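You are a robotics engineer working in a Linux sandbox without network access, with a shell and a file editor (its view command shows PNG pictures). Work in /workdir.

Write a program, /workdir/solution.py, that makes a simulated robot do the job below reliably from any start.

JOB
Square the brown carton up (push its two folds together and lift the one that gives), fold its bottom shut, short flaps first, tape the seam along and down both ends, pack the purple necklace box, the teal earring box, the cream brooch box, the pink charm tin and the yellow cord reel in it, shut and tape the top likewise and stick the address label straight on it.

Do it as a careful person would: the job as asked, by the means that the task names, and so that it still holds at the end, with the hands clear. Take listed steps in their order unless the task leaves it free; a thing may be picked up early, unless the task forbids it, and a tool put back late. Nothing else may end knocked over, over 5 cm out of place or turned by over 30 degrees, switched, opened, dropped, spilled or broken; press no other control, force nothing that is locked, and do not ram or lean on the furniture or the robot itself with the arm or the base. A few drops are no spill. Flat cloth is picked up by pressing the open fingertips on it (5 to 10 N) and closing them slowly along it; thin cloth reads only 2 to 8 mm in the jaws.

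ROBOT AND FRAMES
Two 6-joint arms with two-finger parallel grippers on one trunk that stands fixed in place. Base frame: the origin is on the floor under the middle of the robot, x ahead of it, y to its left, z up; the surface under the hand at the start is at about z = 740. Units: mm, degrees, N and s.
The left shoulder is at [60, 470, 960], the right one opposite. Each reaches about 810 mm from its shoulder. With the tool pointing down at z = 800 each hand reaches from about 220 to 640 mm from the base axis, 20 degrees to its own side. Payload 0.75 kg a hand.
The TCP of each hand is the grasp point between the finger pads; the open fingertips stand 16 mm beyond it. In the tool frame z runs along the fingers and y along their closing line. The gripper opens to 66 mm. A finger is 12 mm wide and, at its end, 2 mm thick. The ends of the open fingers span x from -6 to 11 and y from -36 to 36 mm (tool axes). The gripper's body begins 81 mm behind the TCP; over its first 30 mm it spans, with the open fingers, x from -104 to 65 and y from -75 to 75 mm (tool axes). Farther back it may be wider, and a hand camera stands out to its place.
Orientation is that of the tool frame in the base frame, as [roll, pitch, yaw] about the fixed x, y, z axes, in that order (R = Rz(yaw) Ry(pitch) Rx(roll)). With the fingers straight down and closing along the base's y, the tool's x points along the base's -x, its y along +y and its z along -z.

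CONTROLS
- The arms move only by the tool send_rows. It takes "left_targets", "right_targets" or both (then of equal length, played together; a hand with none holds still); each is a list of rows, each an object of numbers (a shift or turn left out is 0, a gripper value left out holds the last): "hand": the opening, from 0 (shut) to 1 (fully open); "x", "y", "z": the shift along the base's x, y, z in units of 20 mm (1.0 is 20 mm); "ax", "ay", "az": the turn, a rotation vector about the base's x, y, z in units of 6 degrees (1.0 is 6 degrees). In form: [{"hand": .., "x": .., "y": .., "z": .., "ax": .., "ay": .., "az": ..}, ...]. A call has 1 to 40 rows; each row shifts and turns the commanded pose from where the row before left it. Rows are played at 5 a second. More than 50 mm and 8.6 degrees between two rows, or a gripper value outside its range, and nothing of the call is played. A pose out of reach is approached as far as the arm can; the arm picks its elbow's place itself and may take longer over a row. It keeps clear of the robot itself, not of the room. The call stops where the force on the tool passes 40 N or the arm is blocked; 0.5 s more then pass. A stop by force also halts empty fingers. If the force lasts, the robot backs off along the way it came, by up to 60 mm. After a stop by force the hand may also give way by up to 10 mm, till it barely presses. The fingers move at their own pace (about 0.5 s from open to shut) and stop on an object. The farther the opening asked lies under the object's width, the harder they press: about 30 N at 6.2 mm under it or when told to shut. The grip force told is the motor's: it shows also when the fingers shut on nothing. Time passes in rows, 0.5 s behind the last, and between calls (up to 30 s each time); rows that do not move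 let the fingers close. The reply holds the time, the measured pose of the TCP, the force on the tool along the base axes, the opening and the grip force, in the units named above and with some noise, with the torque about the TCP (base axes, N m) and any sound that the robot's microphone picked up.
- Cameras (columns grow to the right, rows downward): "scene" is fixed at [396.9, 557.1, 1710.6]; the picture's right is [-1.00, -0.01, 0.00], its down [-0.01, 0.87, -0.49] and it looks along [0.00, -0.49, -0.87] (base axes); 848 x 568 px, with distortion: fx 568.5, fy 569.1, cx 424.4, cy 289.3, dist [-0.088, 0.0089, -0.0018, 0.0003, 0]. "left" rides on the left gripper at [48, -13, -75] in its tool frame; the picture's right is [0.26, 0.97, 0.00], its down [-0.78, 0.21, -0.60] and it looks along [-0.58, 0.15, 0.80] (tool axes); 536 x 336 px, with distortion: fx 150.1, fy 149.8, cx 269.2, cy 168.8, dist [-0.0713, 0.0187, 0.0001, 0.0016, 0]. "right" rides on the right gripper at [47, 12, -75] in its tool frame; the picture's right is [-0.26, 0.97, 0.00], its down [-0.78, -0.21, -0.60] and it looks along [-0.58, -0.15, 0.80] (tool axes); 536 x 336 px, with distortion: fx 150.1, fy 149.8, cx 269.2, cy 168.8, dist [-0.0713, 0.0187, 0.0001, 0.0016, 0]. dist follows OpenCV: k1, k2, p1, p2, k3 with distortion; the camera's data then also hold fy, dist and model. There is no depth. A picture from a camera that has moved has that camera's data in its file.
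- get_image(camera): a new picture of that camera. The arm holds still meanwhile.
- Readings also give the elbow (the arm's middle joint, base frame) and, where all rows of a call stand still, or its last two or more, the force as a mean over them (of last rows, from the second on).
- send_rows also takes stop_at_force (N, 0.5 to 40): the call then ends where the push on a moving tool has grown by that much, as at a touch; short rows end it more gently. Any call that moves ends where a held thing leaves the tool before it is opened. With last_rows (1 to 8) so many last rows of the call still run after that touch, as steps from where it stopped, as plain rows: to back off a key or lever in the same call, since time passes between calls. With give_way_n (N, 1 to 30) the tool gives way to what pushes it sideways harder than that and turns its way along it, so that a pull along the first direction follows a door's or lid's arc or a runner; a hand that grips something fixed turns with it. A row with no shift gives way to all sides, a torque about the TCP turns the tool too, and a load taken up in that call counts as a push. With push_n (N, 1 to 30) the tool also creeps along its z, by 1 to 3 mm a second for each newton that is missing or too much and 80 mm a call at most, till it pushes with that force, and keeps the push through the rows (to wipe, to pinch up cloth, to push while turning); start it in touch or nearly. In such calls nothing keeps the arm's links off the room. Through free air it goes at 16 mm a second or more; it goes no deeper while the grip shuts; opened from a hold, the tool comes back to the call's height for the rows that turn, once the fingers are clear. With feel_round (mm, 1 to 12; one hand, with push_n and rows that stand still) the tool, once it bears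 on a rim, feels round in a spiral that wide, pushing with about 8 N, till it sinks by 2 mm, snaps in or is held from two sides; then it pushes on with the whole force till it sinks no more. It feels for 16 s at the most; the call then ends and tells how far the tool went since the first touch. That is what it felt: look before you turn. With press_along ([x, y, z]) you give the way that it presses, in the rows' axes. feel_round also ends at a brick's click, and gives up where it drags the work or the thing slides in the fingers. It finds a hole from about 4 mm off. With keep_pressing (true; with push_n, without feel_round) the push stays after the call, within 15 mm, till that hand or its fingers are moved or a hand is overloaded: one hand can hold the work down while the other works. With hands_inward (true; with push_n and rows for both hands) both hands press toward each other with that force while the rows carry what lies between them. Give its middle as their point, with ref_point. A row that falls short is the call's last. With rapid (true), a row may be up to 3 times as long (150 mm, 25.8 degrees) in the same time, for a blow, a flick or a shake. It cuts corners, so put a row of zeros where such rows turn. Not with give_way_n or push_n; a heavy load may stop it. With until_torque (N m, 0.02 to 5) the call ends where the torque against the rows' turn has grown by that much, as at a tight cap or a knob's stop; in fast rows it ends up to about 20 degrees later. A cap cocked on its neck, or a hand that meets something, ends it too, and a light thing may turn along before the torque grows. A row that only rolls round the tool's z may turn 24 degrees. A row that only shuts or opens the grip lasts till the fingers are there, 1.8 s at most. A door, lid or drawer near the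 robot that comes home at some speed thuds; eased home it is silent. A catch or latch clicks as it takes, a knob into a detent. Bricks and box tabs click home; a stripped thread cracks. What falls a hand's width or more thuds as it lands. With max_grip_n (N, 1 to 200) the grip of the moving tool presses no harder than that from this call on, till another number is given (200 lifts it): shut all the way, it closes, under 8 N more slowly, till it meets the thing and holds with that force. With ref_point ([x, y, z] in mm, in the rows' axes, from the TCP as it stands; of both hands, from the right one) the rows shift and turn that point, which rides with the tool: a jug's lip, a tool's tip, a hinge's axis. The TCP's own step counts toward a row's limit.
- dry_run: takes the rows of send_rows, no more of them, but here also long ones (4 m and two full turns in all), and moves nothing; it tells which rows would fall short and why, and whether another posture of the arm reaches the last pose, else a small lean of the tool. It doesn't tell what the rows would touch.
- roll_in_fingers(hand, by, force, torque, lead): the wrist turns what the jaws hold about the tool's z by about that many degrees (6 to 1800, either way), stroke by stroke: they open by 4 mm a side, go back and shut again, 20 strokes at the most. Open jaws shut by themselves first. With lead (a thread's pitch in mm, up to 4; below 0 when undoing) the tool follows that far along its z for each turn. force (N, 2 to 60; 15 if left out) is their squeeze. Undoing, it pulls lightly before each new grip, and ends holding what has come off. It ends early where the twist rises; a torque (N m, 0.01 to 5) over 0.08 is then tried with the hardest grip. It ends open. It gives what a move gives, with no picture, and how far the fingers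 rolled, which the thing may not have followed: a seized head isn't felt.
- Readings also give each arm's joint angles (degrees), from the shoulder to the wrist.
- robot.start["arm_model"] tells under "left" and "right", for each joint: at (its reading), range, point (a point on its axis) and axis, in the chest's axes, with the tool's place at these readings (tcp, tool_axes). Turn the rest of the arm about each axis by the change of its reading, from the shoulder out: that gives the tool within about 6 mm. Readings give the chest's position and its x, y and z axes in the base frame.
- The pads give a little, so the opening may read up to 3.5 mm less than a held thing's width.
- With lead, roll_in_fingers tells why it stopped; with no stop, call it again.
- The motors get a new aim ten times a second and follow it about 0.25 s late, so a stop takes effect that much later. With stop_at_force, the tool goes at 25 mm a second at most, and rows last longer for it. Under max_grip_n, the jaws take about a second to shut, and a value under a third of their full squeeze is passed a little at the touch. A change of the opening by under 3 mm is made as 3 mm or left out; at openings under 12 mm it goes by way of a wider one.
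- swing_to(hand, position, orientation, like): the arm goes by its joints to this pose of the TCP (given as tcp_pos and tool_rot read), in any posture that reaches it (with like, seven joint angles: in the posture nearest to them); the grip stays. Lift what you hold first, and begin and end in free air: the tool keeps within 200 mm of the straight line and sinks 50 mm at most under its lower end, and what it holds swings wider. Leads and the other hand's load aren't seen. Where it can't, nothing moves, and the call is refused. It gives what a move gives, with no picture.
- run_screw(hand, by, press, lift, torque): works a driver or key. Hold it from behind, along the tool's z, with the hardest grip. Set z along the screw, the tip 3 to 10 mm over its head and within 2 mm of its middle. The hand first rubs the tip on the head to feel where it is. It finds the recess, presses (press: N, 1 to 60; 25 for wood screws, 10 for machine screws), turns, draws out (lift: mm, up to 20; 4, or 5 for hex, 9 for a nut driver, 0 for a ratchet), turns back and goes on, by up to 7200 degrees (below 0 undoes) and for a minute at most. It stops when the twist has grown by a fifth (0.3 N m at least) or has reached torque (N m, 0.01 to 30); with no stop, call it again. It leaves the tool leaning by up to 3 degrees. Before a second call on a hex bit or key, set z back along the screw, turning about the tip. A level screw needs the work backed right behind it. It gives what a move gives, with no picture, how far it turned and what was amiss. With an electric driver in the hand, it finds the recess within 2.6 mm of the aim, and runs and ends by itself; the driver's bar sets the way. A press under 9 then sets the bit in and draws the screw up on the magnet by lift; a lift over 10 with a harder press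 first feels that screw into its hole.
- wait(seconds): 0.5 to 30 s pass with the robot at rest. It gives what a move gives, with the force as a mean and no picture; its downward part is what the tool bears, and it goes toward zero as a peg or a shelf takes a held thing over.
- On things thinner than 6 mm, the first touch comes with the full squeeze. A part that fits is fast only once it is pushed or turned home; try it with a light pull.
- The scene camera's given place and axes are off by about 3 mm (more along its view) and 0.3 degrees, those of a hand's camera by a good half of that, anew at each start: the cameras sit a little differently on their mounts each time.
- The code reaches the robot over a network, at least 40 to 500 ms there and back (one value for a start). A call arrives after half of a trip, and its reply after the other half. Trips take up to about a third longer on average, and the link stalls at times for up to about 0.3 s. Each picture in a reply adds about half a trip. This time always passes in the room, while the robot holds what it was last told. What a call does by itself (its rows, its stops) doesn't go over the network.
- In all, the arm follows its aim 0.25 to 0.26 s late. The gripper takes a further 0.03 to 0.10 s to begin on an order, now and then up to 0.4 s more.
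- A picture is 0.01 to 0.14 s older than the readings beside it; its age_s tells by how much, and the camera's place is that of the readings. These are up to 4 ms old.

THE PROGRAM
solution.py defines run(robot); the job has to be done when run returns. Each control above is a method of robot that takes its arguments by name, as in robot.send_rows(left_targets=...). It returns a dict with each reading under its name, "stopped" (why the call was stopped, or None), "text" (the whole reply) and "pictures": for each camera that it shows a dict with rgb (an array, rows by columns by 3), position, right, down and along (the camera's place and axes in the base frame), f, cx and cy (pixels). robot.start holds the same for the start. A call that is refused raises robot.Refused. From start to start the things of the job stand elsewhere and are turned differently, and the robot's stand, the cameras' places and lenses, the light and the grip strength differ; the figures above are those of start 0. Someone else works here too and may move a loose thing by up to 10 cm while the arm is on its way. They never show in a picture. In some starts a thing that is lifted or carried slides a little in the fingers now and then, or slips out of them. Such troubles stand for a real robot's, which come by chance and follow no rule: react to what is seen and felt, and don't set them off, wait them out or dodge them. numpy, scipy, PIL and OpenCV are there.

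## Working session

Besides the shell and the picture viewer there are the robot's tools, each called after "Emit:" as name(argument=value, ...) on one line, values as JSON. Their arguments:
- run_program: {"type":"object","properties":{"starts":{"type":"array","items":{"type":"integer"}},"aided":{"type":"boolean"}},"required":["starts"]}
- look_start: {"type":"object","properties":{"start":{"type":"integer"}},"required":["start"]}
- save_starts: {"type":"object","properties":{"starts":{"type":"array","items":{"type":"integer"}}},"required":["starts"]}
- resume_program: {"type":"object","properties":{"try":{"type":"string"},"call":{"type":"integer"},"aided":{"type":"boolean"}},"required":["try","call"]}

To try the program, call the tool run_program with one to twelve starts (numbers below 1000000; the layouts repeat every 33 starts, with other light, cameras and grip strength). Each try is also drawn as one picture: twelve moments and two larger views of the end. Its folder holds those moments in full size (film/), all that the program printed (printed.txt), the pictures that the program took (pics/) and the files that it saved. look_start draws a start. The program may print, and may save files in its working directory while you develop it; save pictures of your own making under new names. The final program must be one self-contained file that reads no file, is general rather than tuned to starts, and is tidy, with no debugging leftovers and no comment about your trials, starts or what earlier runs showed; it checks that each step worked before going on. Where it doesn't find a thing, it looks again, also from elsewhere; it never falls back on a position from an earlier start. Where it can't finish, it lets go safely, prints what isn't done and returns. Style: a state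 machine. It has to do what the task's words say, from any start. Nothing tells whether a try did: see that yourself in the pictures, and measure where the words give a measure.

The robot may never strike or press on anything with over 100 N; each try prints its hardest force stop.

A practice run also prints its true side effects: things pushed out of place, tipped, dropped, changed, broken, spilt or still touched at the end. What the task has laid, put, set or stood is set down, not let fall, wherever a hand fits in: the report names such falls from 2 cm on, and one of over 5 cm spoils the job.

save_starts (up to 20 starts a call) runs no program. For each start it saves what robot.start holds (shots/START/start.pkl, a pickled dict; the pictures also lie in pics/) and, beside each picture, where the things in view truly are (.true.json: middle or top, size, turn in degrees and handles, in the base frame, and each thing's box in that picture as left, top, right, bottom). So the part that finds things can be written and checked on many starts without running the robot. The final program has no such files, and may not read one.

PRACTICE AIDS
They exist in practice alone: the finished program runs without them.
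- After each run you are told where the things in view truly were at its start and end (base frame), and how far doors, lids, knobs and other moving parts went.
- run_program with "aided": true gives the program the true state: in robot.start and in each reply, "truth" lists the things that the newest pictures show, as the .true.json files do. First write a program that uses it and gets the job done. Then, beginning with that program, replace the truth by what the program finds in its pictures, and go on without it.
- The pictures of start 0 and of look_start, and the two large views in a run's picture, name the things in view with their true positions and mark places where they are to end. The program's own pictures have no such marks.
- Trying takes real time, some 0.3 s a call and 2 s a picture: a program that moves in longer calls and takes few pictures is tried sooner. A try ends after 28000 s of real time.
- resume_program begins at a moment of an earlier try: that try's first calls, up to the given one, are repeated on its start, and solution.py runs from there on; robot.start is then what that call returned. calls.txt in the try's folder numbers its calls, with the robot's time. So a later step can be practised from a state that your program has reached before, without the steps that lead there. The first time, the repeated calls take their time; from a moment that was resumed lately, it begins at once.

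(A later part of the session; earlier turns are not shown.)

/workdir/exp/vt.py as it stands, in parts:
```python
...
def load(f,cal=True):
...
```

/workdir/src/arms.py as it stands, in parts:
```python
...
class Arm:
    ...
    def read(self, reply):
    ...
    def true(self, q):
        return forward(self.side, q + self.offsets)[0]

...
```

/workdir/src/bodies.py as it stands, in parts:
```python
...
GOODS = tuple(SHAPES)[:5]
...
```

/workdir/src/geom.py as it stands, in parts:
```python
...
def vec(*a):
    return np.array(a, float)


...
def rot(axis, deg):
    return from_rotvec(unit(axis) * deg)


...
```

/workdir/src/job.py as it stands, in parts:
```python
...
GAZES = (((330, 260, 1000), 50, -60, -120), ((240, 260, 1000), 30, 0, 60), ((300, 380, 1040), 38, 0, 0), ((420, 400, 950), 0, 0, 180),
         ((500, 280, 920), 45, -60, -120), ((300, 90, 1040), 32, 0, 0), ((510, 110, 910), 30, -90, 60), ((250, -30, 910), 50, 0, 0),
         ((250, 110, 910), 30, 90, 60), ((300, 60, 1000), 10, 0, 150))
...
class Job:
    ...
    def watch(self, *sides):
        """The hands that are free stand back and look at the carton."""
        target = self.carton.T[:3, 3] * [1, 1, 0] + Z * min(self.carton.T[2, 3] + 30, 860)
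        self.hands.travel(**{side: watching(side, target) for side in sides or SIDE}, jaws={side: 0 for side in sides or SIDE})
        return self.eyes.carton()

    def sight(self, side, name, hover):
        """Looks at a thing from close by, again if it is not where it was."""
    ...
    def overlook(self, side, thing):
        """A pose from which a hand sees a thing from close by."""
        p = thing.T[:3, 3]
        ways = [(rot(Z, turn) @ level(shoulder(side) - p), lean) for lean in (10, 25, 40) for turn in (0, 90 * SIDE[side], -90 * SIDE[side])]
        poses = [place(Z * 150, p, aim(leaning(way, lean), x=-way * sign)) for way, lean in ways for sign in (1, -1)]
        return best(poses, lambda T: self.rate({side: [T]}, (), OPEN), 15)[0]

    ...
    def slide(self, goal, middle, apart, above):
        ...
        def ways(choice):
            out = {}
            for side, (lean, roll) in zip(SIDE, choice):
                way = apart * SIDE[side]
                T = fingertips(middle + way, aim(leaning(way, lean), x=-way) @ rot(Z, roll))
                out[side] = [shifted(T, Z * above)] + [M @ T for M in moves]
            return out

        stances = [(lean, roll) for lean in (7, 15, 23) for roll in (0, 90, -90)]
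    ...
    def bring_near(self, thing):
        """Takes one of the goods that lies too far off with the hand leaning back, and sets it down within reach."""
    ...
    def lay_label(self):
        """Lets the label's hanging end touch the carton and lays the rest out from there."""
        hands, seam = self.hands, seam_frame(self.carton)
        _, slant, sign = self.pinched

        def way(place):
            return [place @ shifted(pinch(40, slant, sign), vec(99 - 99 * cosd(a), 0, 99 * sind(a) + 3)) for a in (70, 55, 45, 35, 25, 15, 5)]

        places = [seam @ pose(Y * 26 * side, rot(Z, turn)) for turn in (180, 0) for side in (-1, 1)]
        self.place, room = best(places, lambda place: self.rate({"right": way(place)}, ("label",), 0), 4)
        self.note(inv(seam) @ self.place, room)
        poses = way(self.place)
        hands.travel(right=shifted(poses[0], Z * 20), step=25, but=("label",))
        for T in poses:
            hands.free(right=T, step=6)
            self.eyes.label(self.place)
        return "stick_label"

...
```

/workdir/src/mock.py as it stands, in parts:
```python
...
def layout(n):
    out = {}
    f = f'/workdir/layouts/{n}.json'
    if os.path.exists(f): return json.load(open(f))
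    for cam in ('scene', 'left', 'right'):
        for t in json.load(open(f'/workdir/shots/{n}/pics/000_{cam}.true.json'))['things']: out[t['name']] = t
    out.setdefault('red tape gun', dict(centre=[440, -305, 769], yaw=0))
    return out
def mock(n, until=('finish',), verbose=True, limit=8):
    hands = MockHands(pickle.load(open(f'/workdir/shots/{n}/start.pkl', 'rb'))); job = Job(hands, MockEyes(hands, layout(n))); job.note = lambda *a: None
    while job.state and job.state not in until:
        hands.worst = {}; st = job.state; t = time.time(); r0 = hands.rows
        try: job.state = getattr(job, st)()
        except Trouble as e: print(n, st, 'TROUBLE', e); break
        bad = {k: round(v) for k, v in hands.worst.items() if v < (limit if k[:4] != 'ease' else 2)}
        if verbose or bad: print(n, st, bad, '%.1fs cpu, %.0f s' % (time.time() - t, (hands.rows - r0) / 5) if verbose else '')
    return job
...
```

```bash
cd /workdir/src; python3 - <<'E'
s=open('mock.py').read()
s=s.replace("    return out\ndef mock","    if 'grey project board' not in out:\n        t=out['purple necklace box']; out['grey project board']=dict(centre=list(vec(*t['centre'][:2],745)+rot(Z,t['yaw'])@vec(5.3,-105.3,0)),yaw=t['yaw']+3)\n    return out\ndef mock")
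s=s.replace("if v < (limit if k[:4] != 'ease' else 2)}","if v < (limit if k[:4] != 'ease' else 2) and not (st == 'pack' and k[:-2] in GOODS and v > -11) and k[:-2] not in dict(fetch_gun=['gun'], fetch_label=['label', 'feeder']).get(st, ())}")
open('mock.py','w').write(s)
s=open('job.py').read()
s=s.replace("for turn in (180, 0) for side in (-1, 1)]","for turn in (180, 0) for side in (1, -1)]")
open('job.py','w').write(s)
E
grep -n "board" bodies.py; (python3 mock.py "range(0,17)" > /tmp/m1 2>&1 & python3 mock.py "range(17,33)" > /tmp/m2 2>&1; wait); cat /tmp/m1 /tmp/m2 | cut -c1-200
```

```text
70:    "board": [Box(np.eye(4), (190, 300, 11))],
1 fetch_gun {'feeder r': 1} 
1 return_gun {'feeder r': 4} 
1 pack {'brooch box l': -12} 
1 fetch_gun {'feeder r': 1} 
1 return_gun {'feeder r': 4} 
2 square {'board l': 8} 
3 fetch_gun {'label r': 0, 'feeder r': -9} 
3 return_gun {'label r': 4, 'feeder r': -9} 
3 fetch_gun {'label r': 0, 'feeder r': -9} 
3 return_gun {'label r': 4, 'feeder r': -9} 
4 make_room {'ease l': 2, 'gun r': 6} 
4 square {'earring box l': 5, 'brooch box l': 7, 'ease r': 1, 'platform r': -3, 'gun r': -11} 
4 flip {'earring box l': -4, 'brooch box l': -4} 
4 stand_upright {'platform l': -2} 
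4 pack {'ease l': -2} 
4 pack {'ease l': 1, 'earring box l': -12} 
4 pack {'ease l': 2} 
4 pack {'ease l': -2} 
5 pack {'necklace box l': -14, 'board l': 2} 
5 stick_label {'ease l': -2, 'ease r': 1} 
6 fetch_gun {'feeder r': 4} 
6 return_gun {'feeder r': 5} 
6 fetch_gun {'feeder r': 4} 
6 return_gun {'feeder r': 5} 
7 pack {'necklace box l': -12} 
8 survey {'ease r': -1} 
9 pack {'easel l': 1, 'necklace box l': -14, 'board l': 6} 
10 survey {'ease r': -6} 
10 fetch_gun {'feeder r': 3} 
10 return_gun {'feeder r': 3} 
10 fetch_gun {'feeder r': 3} 
10 return_gun {'feeder r': 3} 
11 survey {'ease r': 2} 
11 pack {'brooch box l': -12} 
12 survey {'ease r': 1} 
12 fetch_gun {'label r': 0, 'feeder r': -9} 
12 return_gun {'label r': 4, 'feeder r': -7} 
12 fetch_gun {'label r': 0, 'feeder r': -9} 
12 return_gun {'label r': 4, 'feeder r': -7} 
13 square {'gun r': 7} 
13 pack {'easel l': -10, 'necklace box l': -14, 'board l': 0} 
13 pack {'easel l': 1, 'brooch box l': -15, 'board l': 0} 
13 pack {'board l': 2} 
Traceback (most recent call last):
  File "/workdir/src/mock.py", line 55, in <module>
    for n in eval(sys.argv[1]): mock(n, sys.argv[2].split(',') if len(sys.argv) > 2 else ('finish',), len(sys.argv) > 3)
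                                ~~~~^^^^^^^^^^^^^^^^^^^^^^^^^^^^^^^^^^^^^^^^^^^^^^^^^^^^^^^^^^^^^^^^^^^^^^^^^^^^^^^^^^^^
  File "/workdir/src/mock.py", line 49, in mock
    try: job.state = getattr(job, st)()
                     ~~~~~~~~~~~~~~~~^^
  File "/workdir/src/job.py", line 79, in survey
    self.eyes.survey(views)
    ~~~~~~~~~~~~~~~~^^^^^^^
  File "/workdir/src/mock.py", line 31, in survey
    def survey(s, views): s.things.update(true_things(s.truth)); s.things['carton'] = carton_true(s.truth)
                                                                                      ~~~~~~~~~~~^^^^^^^^^
  File "/workdir/src/dev.py", line 50, in carton_true
    t = truth['brown carton']; A = rot(Z, t['yaw'] + 180) @ X; guess = Carton(pose(t['centre'], np.column_stack([A, Z, np.cross(A, Z)])))
        ~~~~~^^^^^^^^^^^^^^^^
KeyError: 'brown carton'
18 fetch_gun {'label r': 0, 'feeder r': -30} 
18 return_gun {'label r': 0, 'feeder r': -30} 
18 fetch_gun {'label r': 0, 'feeder r': -30} 
18 return_gun {'label r': 0, 'feeder r': -30} 
18 stick_label {'arms': -15} 
19 fetch_gun {'feeder r': 5} 
19 return_gun {'feeder r': 5} 
19 pack {'necklace box l': -12} 
19 pack {'earring box l': -12} 
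19 pack {'charm tin l': -12} 
19 fetch_gun {'feeder r': 5} 
19 return_gun {'feeder r': 5} 
20 pack {'easel l': -15, 'necklace box l': -14, 'board l': 2} 
20 stick_label {'ease l': -2, 'ease r': 1} 
21 fetch_gun {'feeder r': 3} 
21 return_gun {'feeder r': 3} 
21 fetch_gun {'feeder r': 3} 
21 return_gun {'feeder r': 3} 
23 fetch_gun {'feeder r': 3} 
23 return_gun {'feeder r': 3} 
23 pack {'necklace box l': -14, 'board l': -3} 
23 pack {'board l': 2} 
23 fetch_gun {'feeder r': 3} 
23 return_gun {'feeder r': 3} 
24 flip {'necklace box l': 6, 'gun r': 2} 
25 pack {'charm tin l': -14, 'board l': 1} 
Traceback (most recent call last):
  File "/workdir/src/mock.py", line 55, in <module>
    for n in eval(sys.argv[1]): mock(n, sys.argv[2].split(',') if len(sys.argv) > 2 else ('finish',), len(sys.argv) > 3)
                                ~~~~^^^^^^^^^^^^^^^^^^^^^^^^^^^^^^^^^^^^^^^^^^^^^^^^^^^^^^^^^^^^^^^^^^^^^^^^^^^^^^^^^^^^
  File "/workdir/src/mock.py", line 49, in mock
    try: job.state = getattr(job, st)()
                     ~~~~~~~~~~~~~~~~^^
  File "/workdir/src/job.py", line 79, in survey
    self.eyes.survey(views)
    ~~~~~~~~~~~~~~~~^^^^^^^
  File "/workdir/src/mock.py", line 31, in survey
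    def survey(s, views): s.things.update(true_things(s.truth)); s.things['carton'] = carton_true(s.truth)
                                                                                      ~~~~~~~~~~~^^^^^^^^^
  File "/workdir/src/dev.py", line 50, in carton_true
    t = truth['brown carton']; A = rot(Z, t['yaw'] + 180) @ X; guess = Carton(pose(t['centre'], np.column_stack([A, Z, np.cross(A, Z)])))
        ~~~~~^^^^^^^^^^^^^^^^
KeyError: 'brown carton'
```

```bash
cd /workdir
cat > exp/lay.py <<'E'
import json,glob,os
need=['brown carton','red tape gun','address label','grey project board','purple necklace box','teal earring box','cream brooch box','pink charm tin','yellow cord reel','carton leaflet']
for n in range(33):
    out={}
    for m in range(n,400,33):
        for f in glob.glob(f'/workdir/shots/{m}/pics/*.true.json'):
            for t in json.load(open(f))['things']:
                if t['name'] in out and max(abs(a-b) for a,b in zip(t['centre'],out[t['name']]['centre']))>3: print('differs',n,m,t['name'],t['centre'],out[t['name']]['centre'])
                out.setdefault(t['name'],t)
    for f in glob.glob(f'/workdir/runs/*_start{n}/layout.json'):
        for k,t in json.load(open(f)).items(): out.setdefault(k,t)
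    miss=[k.split()[-1] for k in need if k not in out]
    if miss: print(n,*miss,end=' | ')
    json.dump(out,open(f'/workdir/layouts/{n}.json','w'))
E
python3 exp/lay.py
```

```text
Traceback (most recent call last):
  File "/workdir/exp/lay.py", line 8, in <module>
    if t['name'] in out and max(abs(a-b) for a,b in zip(t['centre'],out[t['name']]['centre']))>3: print('differs',n,m,t['name'],t['centre'],out[t['name']]['centre'])
                                                        ~^^^^^^^^^^
KeyError: 'centre'
```

Emit:
save_starts(starts=[40,41,42,43,44,45,46,47,48,49,50,51,52,53,54,55,56,57,58,59])

```text
shots/40: start.pkl, pics/000_scene.true.json, pics/000_right.true.json, pics/000_left.true.json
shots/41: start.pkl, pics/000_scene.true.json, pics/000_right.true.json, pics/000_left.true.json
shots/42: start.pkl, pics/000_scene.true.json, pics/000_right.true.json, pics/000_left.true.json
shots/43: start.pkl, pics/000_scene.true.json, pics/000_right.true.json, pics/000_left.true.json
shots/44: start.pkl, pics/000_scene.true.json, pics/000_right.true.json, pics/000_left.true.json
shots/45: start.pkl, pics/000_scene.true.json, pics/000_right.true.json, pics/000_left.true.json
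shots/46: start.pkl, pics/000_scene.true.json, pics/000_right.true.json, pics/000_left.true.json
shots/47: start.pkl, pics/000_scene.true.json, pics/000_right.true.json, pics/000_left.true.json
shots/48: start.pkl, pics/000_scene.true.json, pics/000_right.true.json, pics/000_left.true.json
shots/49: start.pkl, pics/000_scene.true.json, pics/000_right.true.json, pics/000_left.true.json
shots/50: start.pkl, pics/000_scene.true.json, pics/000_right.true.json, pics/000_left.true.json
shots/51: start.pkl, pics/000_scene.true.json, pics/000_right.true.json, pics/000_left.true.json
shots/52: start.pkl, pics/000_scene.true.json, pics/000_right.true.json, pics/000_left.true.json
shots/53: start.pkl, pics/000_scene.true.json, pics/000_right.true.json, pics/000_left.true.json
shots/54: start.pkl, pics/000_scene.true.json, pics/000_right.true.json, pics/000_left.true.json
shots/55: start.pkl, pics/000_scene.true.json, pics/000_right.true.json, pics/000_left.true.json
shots/56: start.pkl, pics/000_scene.true.json, pics/000_right.true.json, pics/000_left.true.json
shots/57: start.pkl, pics/000_scene.true.json, pics/000_right.true.json, pics/000_left.true.json
shots/58: start.pkl, pics/000_scene.true.json, pics/000_right.true.json, pics/000_left.true.json
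shots/59: start.pkl, pics/000_scene.true.json, pics/000_right.true.json, pics/000_left.true.json
```

Emit:
save_starts(starts=[60,61,62,63,64,65,66,67,68,69,70,71,72,73,74,75,76,77,78,79])

```text
shots/60: start.pkl, pics/000_scene.true.json, pics/000_right.true.json, pics/000_left.true.json
shots/61: start.pkl, pics/000_scene.true.json, pics/000_right.true.json, pics/000_left.true.json
shots/62: start.pkl, pics/000_scene.true.json, pics/000_right.true.json, pics/000_left.true.json
shots/63: start.pkl, pics/000_scene.true.json, pics/000_right.true.json, pics/000_left.true.json
shots/64: start.pkl, pics/000_scene.true.json, pics/000_right.true.json, pics/000_left.true.json
shots/65: start.pkl, pics/000_scene.true.json, pics/000_right.true.json, pics/000_left.true.json
shots/66: start.pkl, pics/000_scene.true.json, pics/000_right.true.json, pics/000_left.true.json
shots/67: start.pkl, pics/000_scene.true.json, pics/000_right.true.json, pics/000_left.true.json
shots/68: start.pkl, pics/000_scene.true.json, pics/000_right.true.json, pics/000_left.true.json
shots/69: start.pkl, pics/000_scene.true.json, pics/000_right.true.json, pics/000_left.true.json
shots/70: start.pkl, pics/000_scene.true.json, pics/000_right.true.json, pics/000_left.true.json
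shots/71: start.pkl, pics/000_scene.true.json, pics/000_right.true.json, pics/000_left.true.json
shots/72: start.pkl, pics/000_scene.true.json, pics/000_right.true.json, pics/000_left.true.json
shots/73: start.pkl, pics/000_scene.true.json, pics/000_right.true.json, pics/000_left.true.json
shots/74: start.pkl, pics/000_scene.true.json, pics/000_right.true.json, pics/000_left.true.json
shots/75: start.pkl, pics/000_scene.true.json, pics/000_right.true.json, pics/000_left.true.json
shots/76: start.pkl, pics/000_scene.true.json, pics/000_right.true.json, pics/000_left.true.json
shots/77: start.pkl, pics/000_scene.true.json, pics/000_right.true.json, pics/000_left.true.json
shots/78: start.pkl, pics/000_scene.true.json, pics/000_right.true.json, pics/000_left.true.json
shots/79: start.pkl, pics/000_scene.true.json, pics/000_right.true.json, pics/000_left.true.json
```

```bash
cd /workdir; ls; ls src exp; wc -l src/*.py
```

```text
exp
layouts
mont.py
old
pics
runs
shots
solution.py
src
start0
states
v
exp:
087_start0.pkl
087_start0_free.pkl
087_start13.pkl
087_start13_free.pkl
087_start4.pkl
087_start4_free.pkl
__pycache__
a4.py
a5.py
a6.py
a7.py
a8.py
a9.py
b1.py
c1.py
c2.py
e1.py
e2.py
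e3.py
e4.py
e5.py
e6.py
f1.py
g1.py
g2.py
g3.py
g4.py
g5.py
g6.py
g7.py
g8.py
hid.pkl
k1.py
k2.py
l1.py
l2.py
l3.py
lay.py
p1.py
p2.py
press.py
t1.py
t2.py
tp.py
vt.py

src:
__pycache__
arms.py
bodies.py
camtools.py
dev.py
dev0.py
geom.py
job.py
mock.py
room.py
sight.py
vision0.py
ways.py
   233 src/arms.py
   133 src/bodies.py
    34 src/camtools.py
   150 src/dev.py
   104 src/dev0.py
   173 src/geom.py
   692 src/job.py
    55 src/mock.py
   187 src/room.py
   161 src/sight.py
    62 src/vision0.py
   146 src/ways.py
  2130 total
```

```bash
cd /workdir/src; cat geom.py bodies.py
```

```text
import collections
import itertools
import math
import re
import numpy as np
import cv2
from scipy.spatial.transform import Rotation

X, Y, Z = np.eye(3)


def vec(*a):
    return np.array(a, float)


def unit(v):
    v = np.asarray(v, float)
    return v / np.linalg.norm(v)


def sind(a):
    return math.sin(math.radians(a))


def cosd(a):
    return math.cos(math.radians(a))


def wrap(a, period=360.0):
    return (a + period / 2) % period - period / 2


def heading(v):
    return math.degrees(math.atan2(v[1], v[0]))


def from_rotvec(v):
    """Rotation matrix of a rotation vector given in degrees."""
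    return cv2.Rodrigues(np.radians(np.asarray(v, float)))[0]


def to_rotvec(R):
    return np.degrees(Rotation.from_matrix(R).as_rotvec())


def rot(axis, deg):
    return from_rotvec(unit(axis) * deg)


def pose(p=(0, 0, 0), R=None):
    T = np.eye(4)
    T[:3, 3] = p
    if R is not None:
        T[:3, :3] = R
    return T


def inv(T):
    return pose(-T[:3, :3].T @ T[:3, 3], T[:3, :3].T)


def apply(T, p):
    return np.asarray(p, float) @ T[:3, :3].T + T[:3, 3]


def shifted(T, d):
    return pose(T[:3, 3] + d, T[:3, :3])


def turn_about(point, axis, deg):
    """The motion that turns space about a line."""
    R = rot(axis, deg)
    point = np.asarray(point, float)
    return pose(point - R @ point, R)


def aim(z, x=None, y=None):
    """Tool axes with the fingers along z and the tool's x (or y) as near as can be to the one given."""
    z = unit(z)
    if y is None:
        y = unit(np.cross(z, x))
    else:
        y = unit(np.asarray(y, float) - z * np.dot(y, z))
    return np.column_stack([np.cross(y, z), y, z])


def leaning(toward, deg):
    """The way that fingers point when the hand above them leans so far to one side."""
    return -Z * cosd(deg) - unit(np.asarray(toward) * [1, 1, 0]) * sind(deg)


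def place(local, p, R):
    """The pose with these axes that has one of its own points at p."""
    return pose(np.asarray(p, float) - R @ np.asarray(local, float), R)


def gap(A, B):
    """Distance and angle between two poses."""
    return np.linalg.norm(B[:3, 3] - A[:3, 3]), np.linalg.norm(to_rotvec(B[:3, :3] @ A[:3, :3].T))


def blend(A, B, s):
    R = from_rotvec(s * to_rotvec(B[:3, :3] @ A[:3, :3].T)) @ A[:3, :3]
    return pose(A[:3, 3] + s * (B[:3, 3] - A[:3, 3]), R)


# ---------------------------------------------------------------- arm kinematics

SIDE = {"left": 1.0, "right": -1.0}
JOINT_LO = vec(-175, -104, 2, -175, -105, -175)
JOINT_HI = vec(175, 70, 178, 175, 126, 175)
UPPER, FORE, HAND = math.hypot(60, 300), 300.0, 200.0
UPPER_LEAN = math.degrees(math.atan2(60, 300))
TOOL_AT_ZERO = np.array([[0, 0, 1], [0, 1, 0], [-1, 0, 0]], float)


def shoulder(side):
    return vec(60, 470 * SIDE[side], 960)


def turns(axis, deg):
    """Rotation matrices about x, y or z (0, 1, 2) for an array of angles."""
    a = np.radians(deg)
    i, j = (axis + 1) % 3, (axis + 2) % 3
    R = np.zeros(np.shape(a) + (3, 3))
    R[..., axis, axis] = 1
    R[..., i, i] = R[..., j, j] = np.cos(a)
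    R[..., j, i] = np.sin(a)
    R[..., i, j] = -R[..., j, i]
    return R


def forward(side, q):
    """Tool pose, elbow and wrist for six joint angles, or for many rows of them."""
    m = -SIDE[side]
    R = turns(2, m * q[..., 0]) @ turns(1, q[..., 1])
    elbow = shoulder(side) + R @ vec(60, 0, 300)
    R = R @ turns(1, q[..., 2] - 90)
    wrist = elbow + FORE * R[..., 0]
    R = R @ turns(0, m * q[..., 3]) @ turns(1, q[..., 4]) @ turns(0, m * q[..., 5])
    T = np.zeros(q.shape[:-1] + (4, 4))
    T[..., :3, :3], T[..., :3, 3], T[..., 3, 3] = R @ TOOL_AT_ZERO, wrist + HAND * R[..., 0], 1
    return T, elbow, wrist


def inverse(side, T):
    """Joint angles for a tool pose, with the elbow up and the wrist bent forward; None if out of reach."""
    m = -SIDE[side]
    w = T[:3, 3] - HAND * T[:3, 2] - shoulder(side)
    d = np.linalg.norm(w)
    if not 60 < d < UPPER + FORE:
        return None
    yaw = heading(w)
    lift = math.degrees(math.acos((UPPER ** 2 + d * d - FORE ** 2) / (2 * UPPER * d)))
    inner = math.degrees(math.acos((UPPER ** 2 + FORE ** 2 - d * d) / (2 * UPPER * FORE)))
    q1 = 90 - math.degrees(math.asin(w[2] / d)) - lift - UPPER_LEAN
    q2 = 180 - inner + UPPER_LEAN
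    M = (rot(Z, yaw) @ rot(Y, q1 + q2 - 90)).T @ T[:3, :3] @ TOOL_AT_ZERO.T
    b = math.degrees(math.acos(np.clip(M[0, 0], -1, 1)))
    a = math.degrees(math.atan2(M[1, 0], -M[2, 0]))
    c = math.degrees(math.atan2(M[0, 1], M[0, 2]))
    return vec(m * yaw, q1, q2, m * a, b, m * c)


def jacobian(side, q):
    """Tool twist (mm, degrees) for one degree of each joint."""
    m = -SIDE[side]
    T, elbow, wrist = forward(side, q)
    pitch = rot(Z, m * q[0]) @ Y
    fore = unit(wrist - elbow)
    axes = [m * Z, pitch, pitch, m * fore, rot(fore, m * q[3]) @ pitch, m * T[:3, 2]]
    points = [shoulder(side), shoulder(side), elbow, wrist, wrist, wrist]
    return np.array([np.r_[np.radians(np.cross(a, T[:3, 3] - p)), a] for a, p in zip(axes, points)]).T
from geom import *

# ---------------------------------------------------------------- shapes

TABLE = 740.0
CARD, LENGTH, WIDTH, HEIGHT, FLAP = 3.5, 220.0, 150.0, 101.0, 76.5
WALLS = ("front", "left", "back", "right")
SHORT, LONG = ("left", "right"), ("front", "back")
BOTTOM, TOP = -1, 1
OPEN = 66.0
TIP = vec(0, 0, 16)


class Box:
    """A block, or a drum round its z axis: its middle and axes, and its size."""

    def __init__(self, T, size, name="", drum=False):
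        self.T, self.half, self.name, self.drum = T, np.asarray(size, float) / 2, name, drum

    def moved(self, T, name=None):
        return Box(T @ self.T, 2 * self.half, self.name if name is None else name, self.drum)

    def distance(self, P):
        local = (P - self.T[:3, 3]) @ self.T[:3, :3]
        if self.drum:
            d = np.stack([np.hypot(local[..., 0], local[..., 1]), np.abs(local[..., 2])], -1) - self.half[1:]
        else:
            d = np.abs(local) - self.half
        return np.sqrt((np.maximum(d, 0) ** 2).sum(-1)) + np.minimum(d.max(-1), 0)

    def frame(self, step=12.0):
        """Points along its edges."""
        if self.drum:
            a = np.linspace(0, 2 * np.pi, math.ceil(2 * np.pi * self.half[0] / step), endpoint=False)
            P = np.vstack([np.column_stack([np.cos(a), np.sin(a), np.full(len(a), z)]) for z in (-1, 0, 1)]) * self.half
        else:
            axes = [np.linspace(-h, h, math.ceil(2 * h / step) + 1) for h in self.half]
            P = np.stack(np.meshgrid(*axes), -1).reshape(-1, 3)
            P = P[(np.abs(P) > self.half - 1e-6).sum(1) >= 2]
        return apply(self.T, P)


def block(x, y, z, T=np.eye(4), name="", drum=False):
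    """A box between limits along the axes of a frame."""
    limits = np.array([x, y, z], float)
    return Box(T @ pose(limits.mean(1)), limits[:, 1] - limits[:, 0], name, drum)


def beam(a, b, width):
    return Box(pose((a + b) / 2, aim(b - a, x=vec(0.1, 0.2, 1))), (width, width, np.linalg.norm(b - a)), drum=True)


class Thing:
    """A rigid thing: its pose, and its parts in its own frame."""

    def __init__(self, name, T, parts):
        self.name, self.T, self.parts = name, T, parts

    def boxes(self):
        return [part.moved(self.T, self.name) for part in self.parts]


ROLLER, ROLLER_RADIUS = vec(141.5, -50, 0), 11.5
SHAPES = {
    "necklace box": [Box(np.eye(4), (125, 50, 28))],
    "earring box": [Box(np.eye(4), (52, 46, 32))],
    "brooch box": [Box(np.eye(4), (56, 50, 30))],
    "charm tin": [Box(np.eye(4), (48, 48, 35), drum=True)],
    "cord reel": [Box(np.eye(4), (46, 46, 36), drum=True)],
    "board": [Box(np.eye(4), (190, 300, 11))],
    "gun": [block((-153, -22), (-28, -6), (-15, 15)), block((-14.5, 91.5), (-44, 62), (-25, 29), drum=True),
            block((129.5, 153.5), (-62, -38), (-28, 28), drum=True), block((85, 140), (-52, -22), (-29, 27)),
            block((-30, 90), (-45, 20), (-29, -25))],
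    "feeder": [block((-33, 85), (-60, 60), (-75, 0))],
    "label": [Box(np.eye(4), (114, 76, 0.2))],
}
GOODS = tuple(SHAPES)[:5]


class Carton:
    """The carton: x runs along it to the left wall, y to the back wall and z to its top."""

    name = "carton"

    def __init__(self, T, corner=2.0, flaps=None):
        self.T, self.corner = T, corner
        self.flaps = dict(flaps or {(end, wall): 0.0 for end in (BOTTOM, TOP) for wall in WALLS})

    def copy(self, T=None, corner=None):
        return Carton(self.T if T is None else T, self.corner if corner is None else corner, self.flaps)

    @staticmethod
    def span(wall):
        return (LENGTH, HEIGHT) if wall in LONG else (WIDTH, HEIGHT - 2 * CARD)

    def wall(self, wall):
        """The middle of a wall: y points out of the carton and z to its top."""
        across = vec(-cosd(self.corner), sind(self.corner), 0)
        sign = 1 if wall in ("left", "back") else -1
        out, middle = (Y, across * WIDTH / 2) if wall in LONG else (np.cross(across, Z), X * LENGTH / 2)
        return self.T @ pose(sign * (middle + out * CARD / 2), aim(Z, y=sign * out))

    def facing(self, way, among=WALLS):
        """The wall whose outside looks most nearly that way."""
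        return max(among, key=lambda wall: self.wall(wall)[:3, 1] @ way)

    def flap(self, end, wall, angle=None):
        """The middle of a flap's crease: y points out of its outer face and z to its free edge."""
        angle = self.flaps[end, wall] if angle is None else angle
        return self.wall(wall) @ pose(end * Z * self.span(wall)[1] / 2, aim(end * Z, y=Y) @ rot(X, angle))

    def boxes(self):
        out = [Box(self.wall(w), (self.span(w)[0], CARD, self.span(w)[1]), f"carton {w} wall") for w in WALLS]
        return out + [Box(self.flap(e, w) @ pose(Z * FLAP / 2), (self.span(w)[0] - 2 * CARD, CARD, FLAP),
                          f"carton {w} {'top' if e == TOP else 'bottom'} flap") for e, w in self.flaps]


FINGER_SLICES = [[z] + [np.interp(z, (-72, -36, 16), size) for size in ((-27, -27, -4), (23, 23, 9), (5, 3, 0), (26, 24, 2))]
                 for z in (16, 10, 3, -4, -12, -22, -36, -48, -60, -72)]
FINGER = np.array([[x, y, z] for z, x0, x1, y0, y1 in FINGER_SLICES for x in (x0, x1) for y in (y0, y1)])
PALM = [block((-35, 25), (-75, 75), (-108, -72)), block((40, 60), (-23, 23), (-88, -65)),
        block((-40, 28), (-32, 32), (-165, -108)), block((-25, 25), (-35, 35), (-222, -165)),
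        block((-21, 21), (-22, 22), (-33, 0), pose((-82.5, 0, -102), rot(Y, 25))), block((-75, -35), (-22, 22), (-140, -105))]
PALM_POINTS = np.vstack([box.frame(16) for box in PALM])


def fingers(opening):
    return np.vstack([(FINGER + [0, opening / 2, 0]) * [1, s, 1] for s in (1, -1)])


def finger_boxes(opening):
    return [block((x0, x1), sorted((s * opening / 2, s * (opening / 2 + thick))), z)
            for s in (1, -1) for x0, x1, thick, z in ((-27, 23, 25, (-72, -20)), (-17, 17, 14, (-20, 0)), (-9, 12, 7, (0, 16)))]
```

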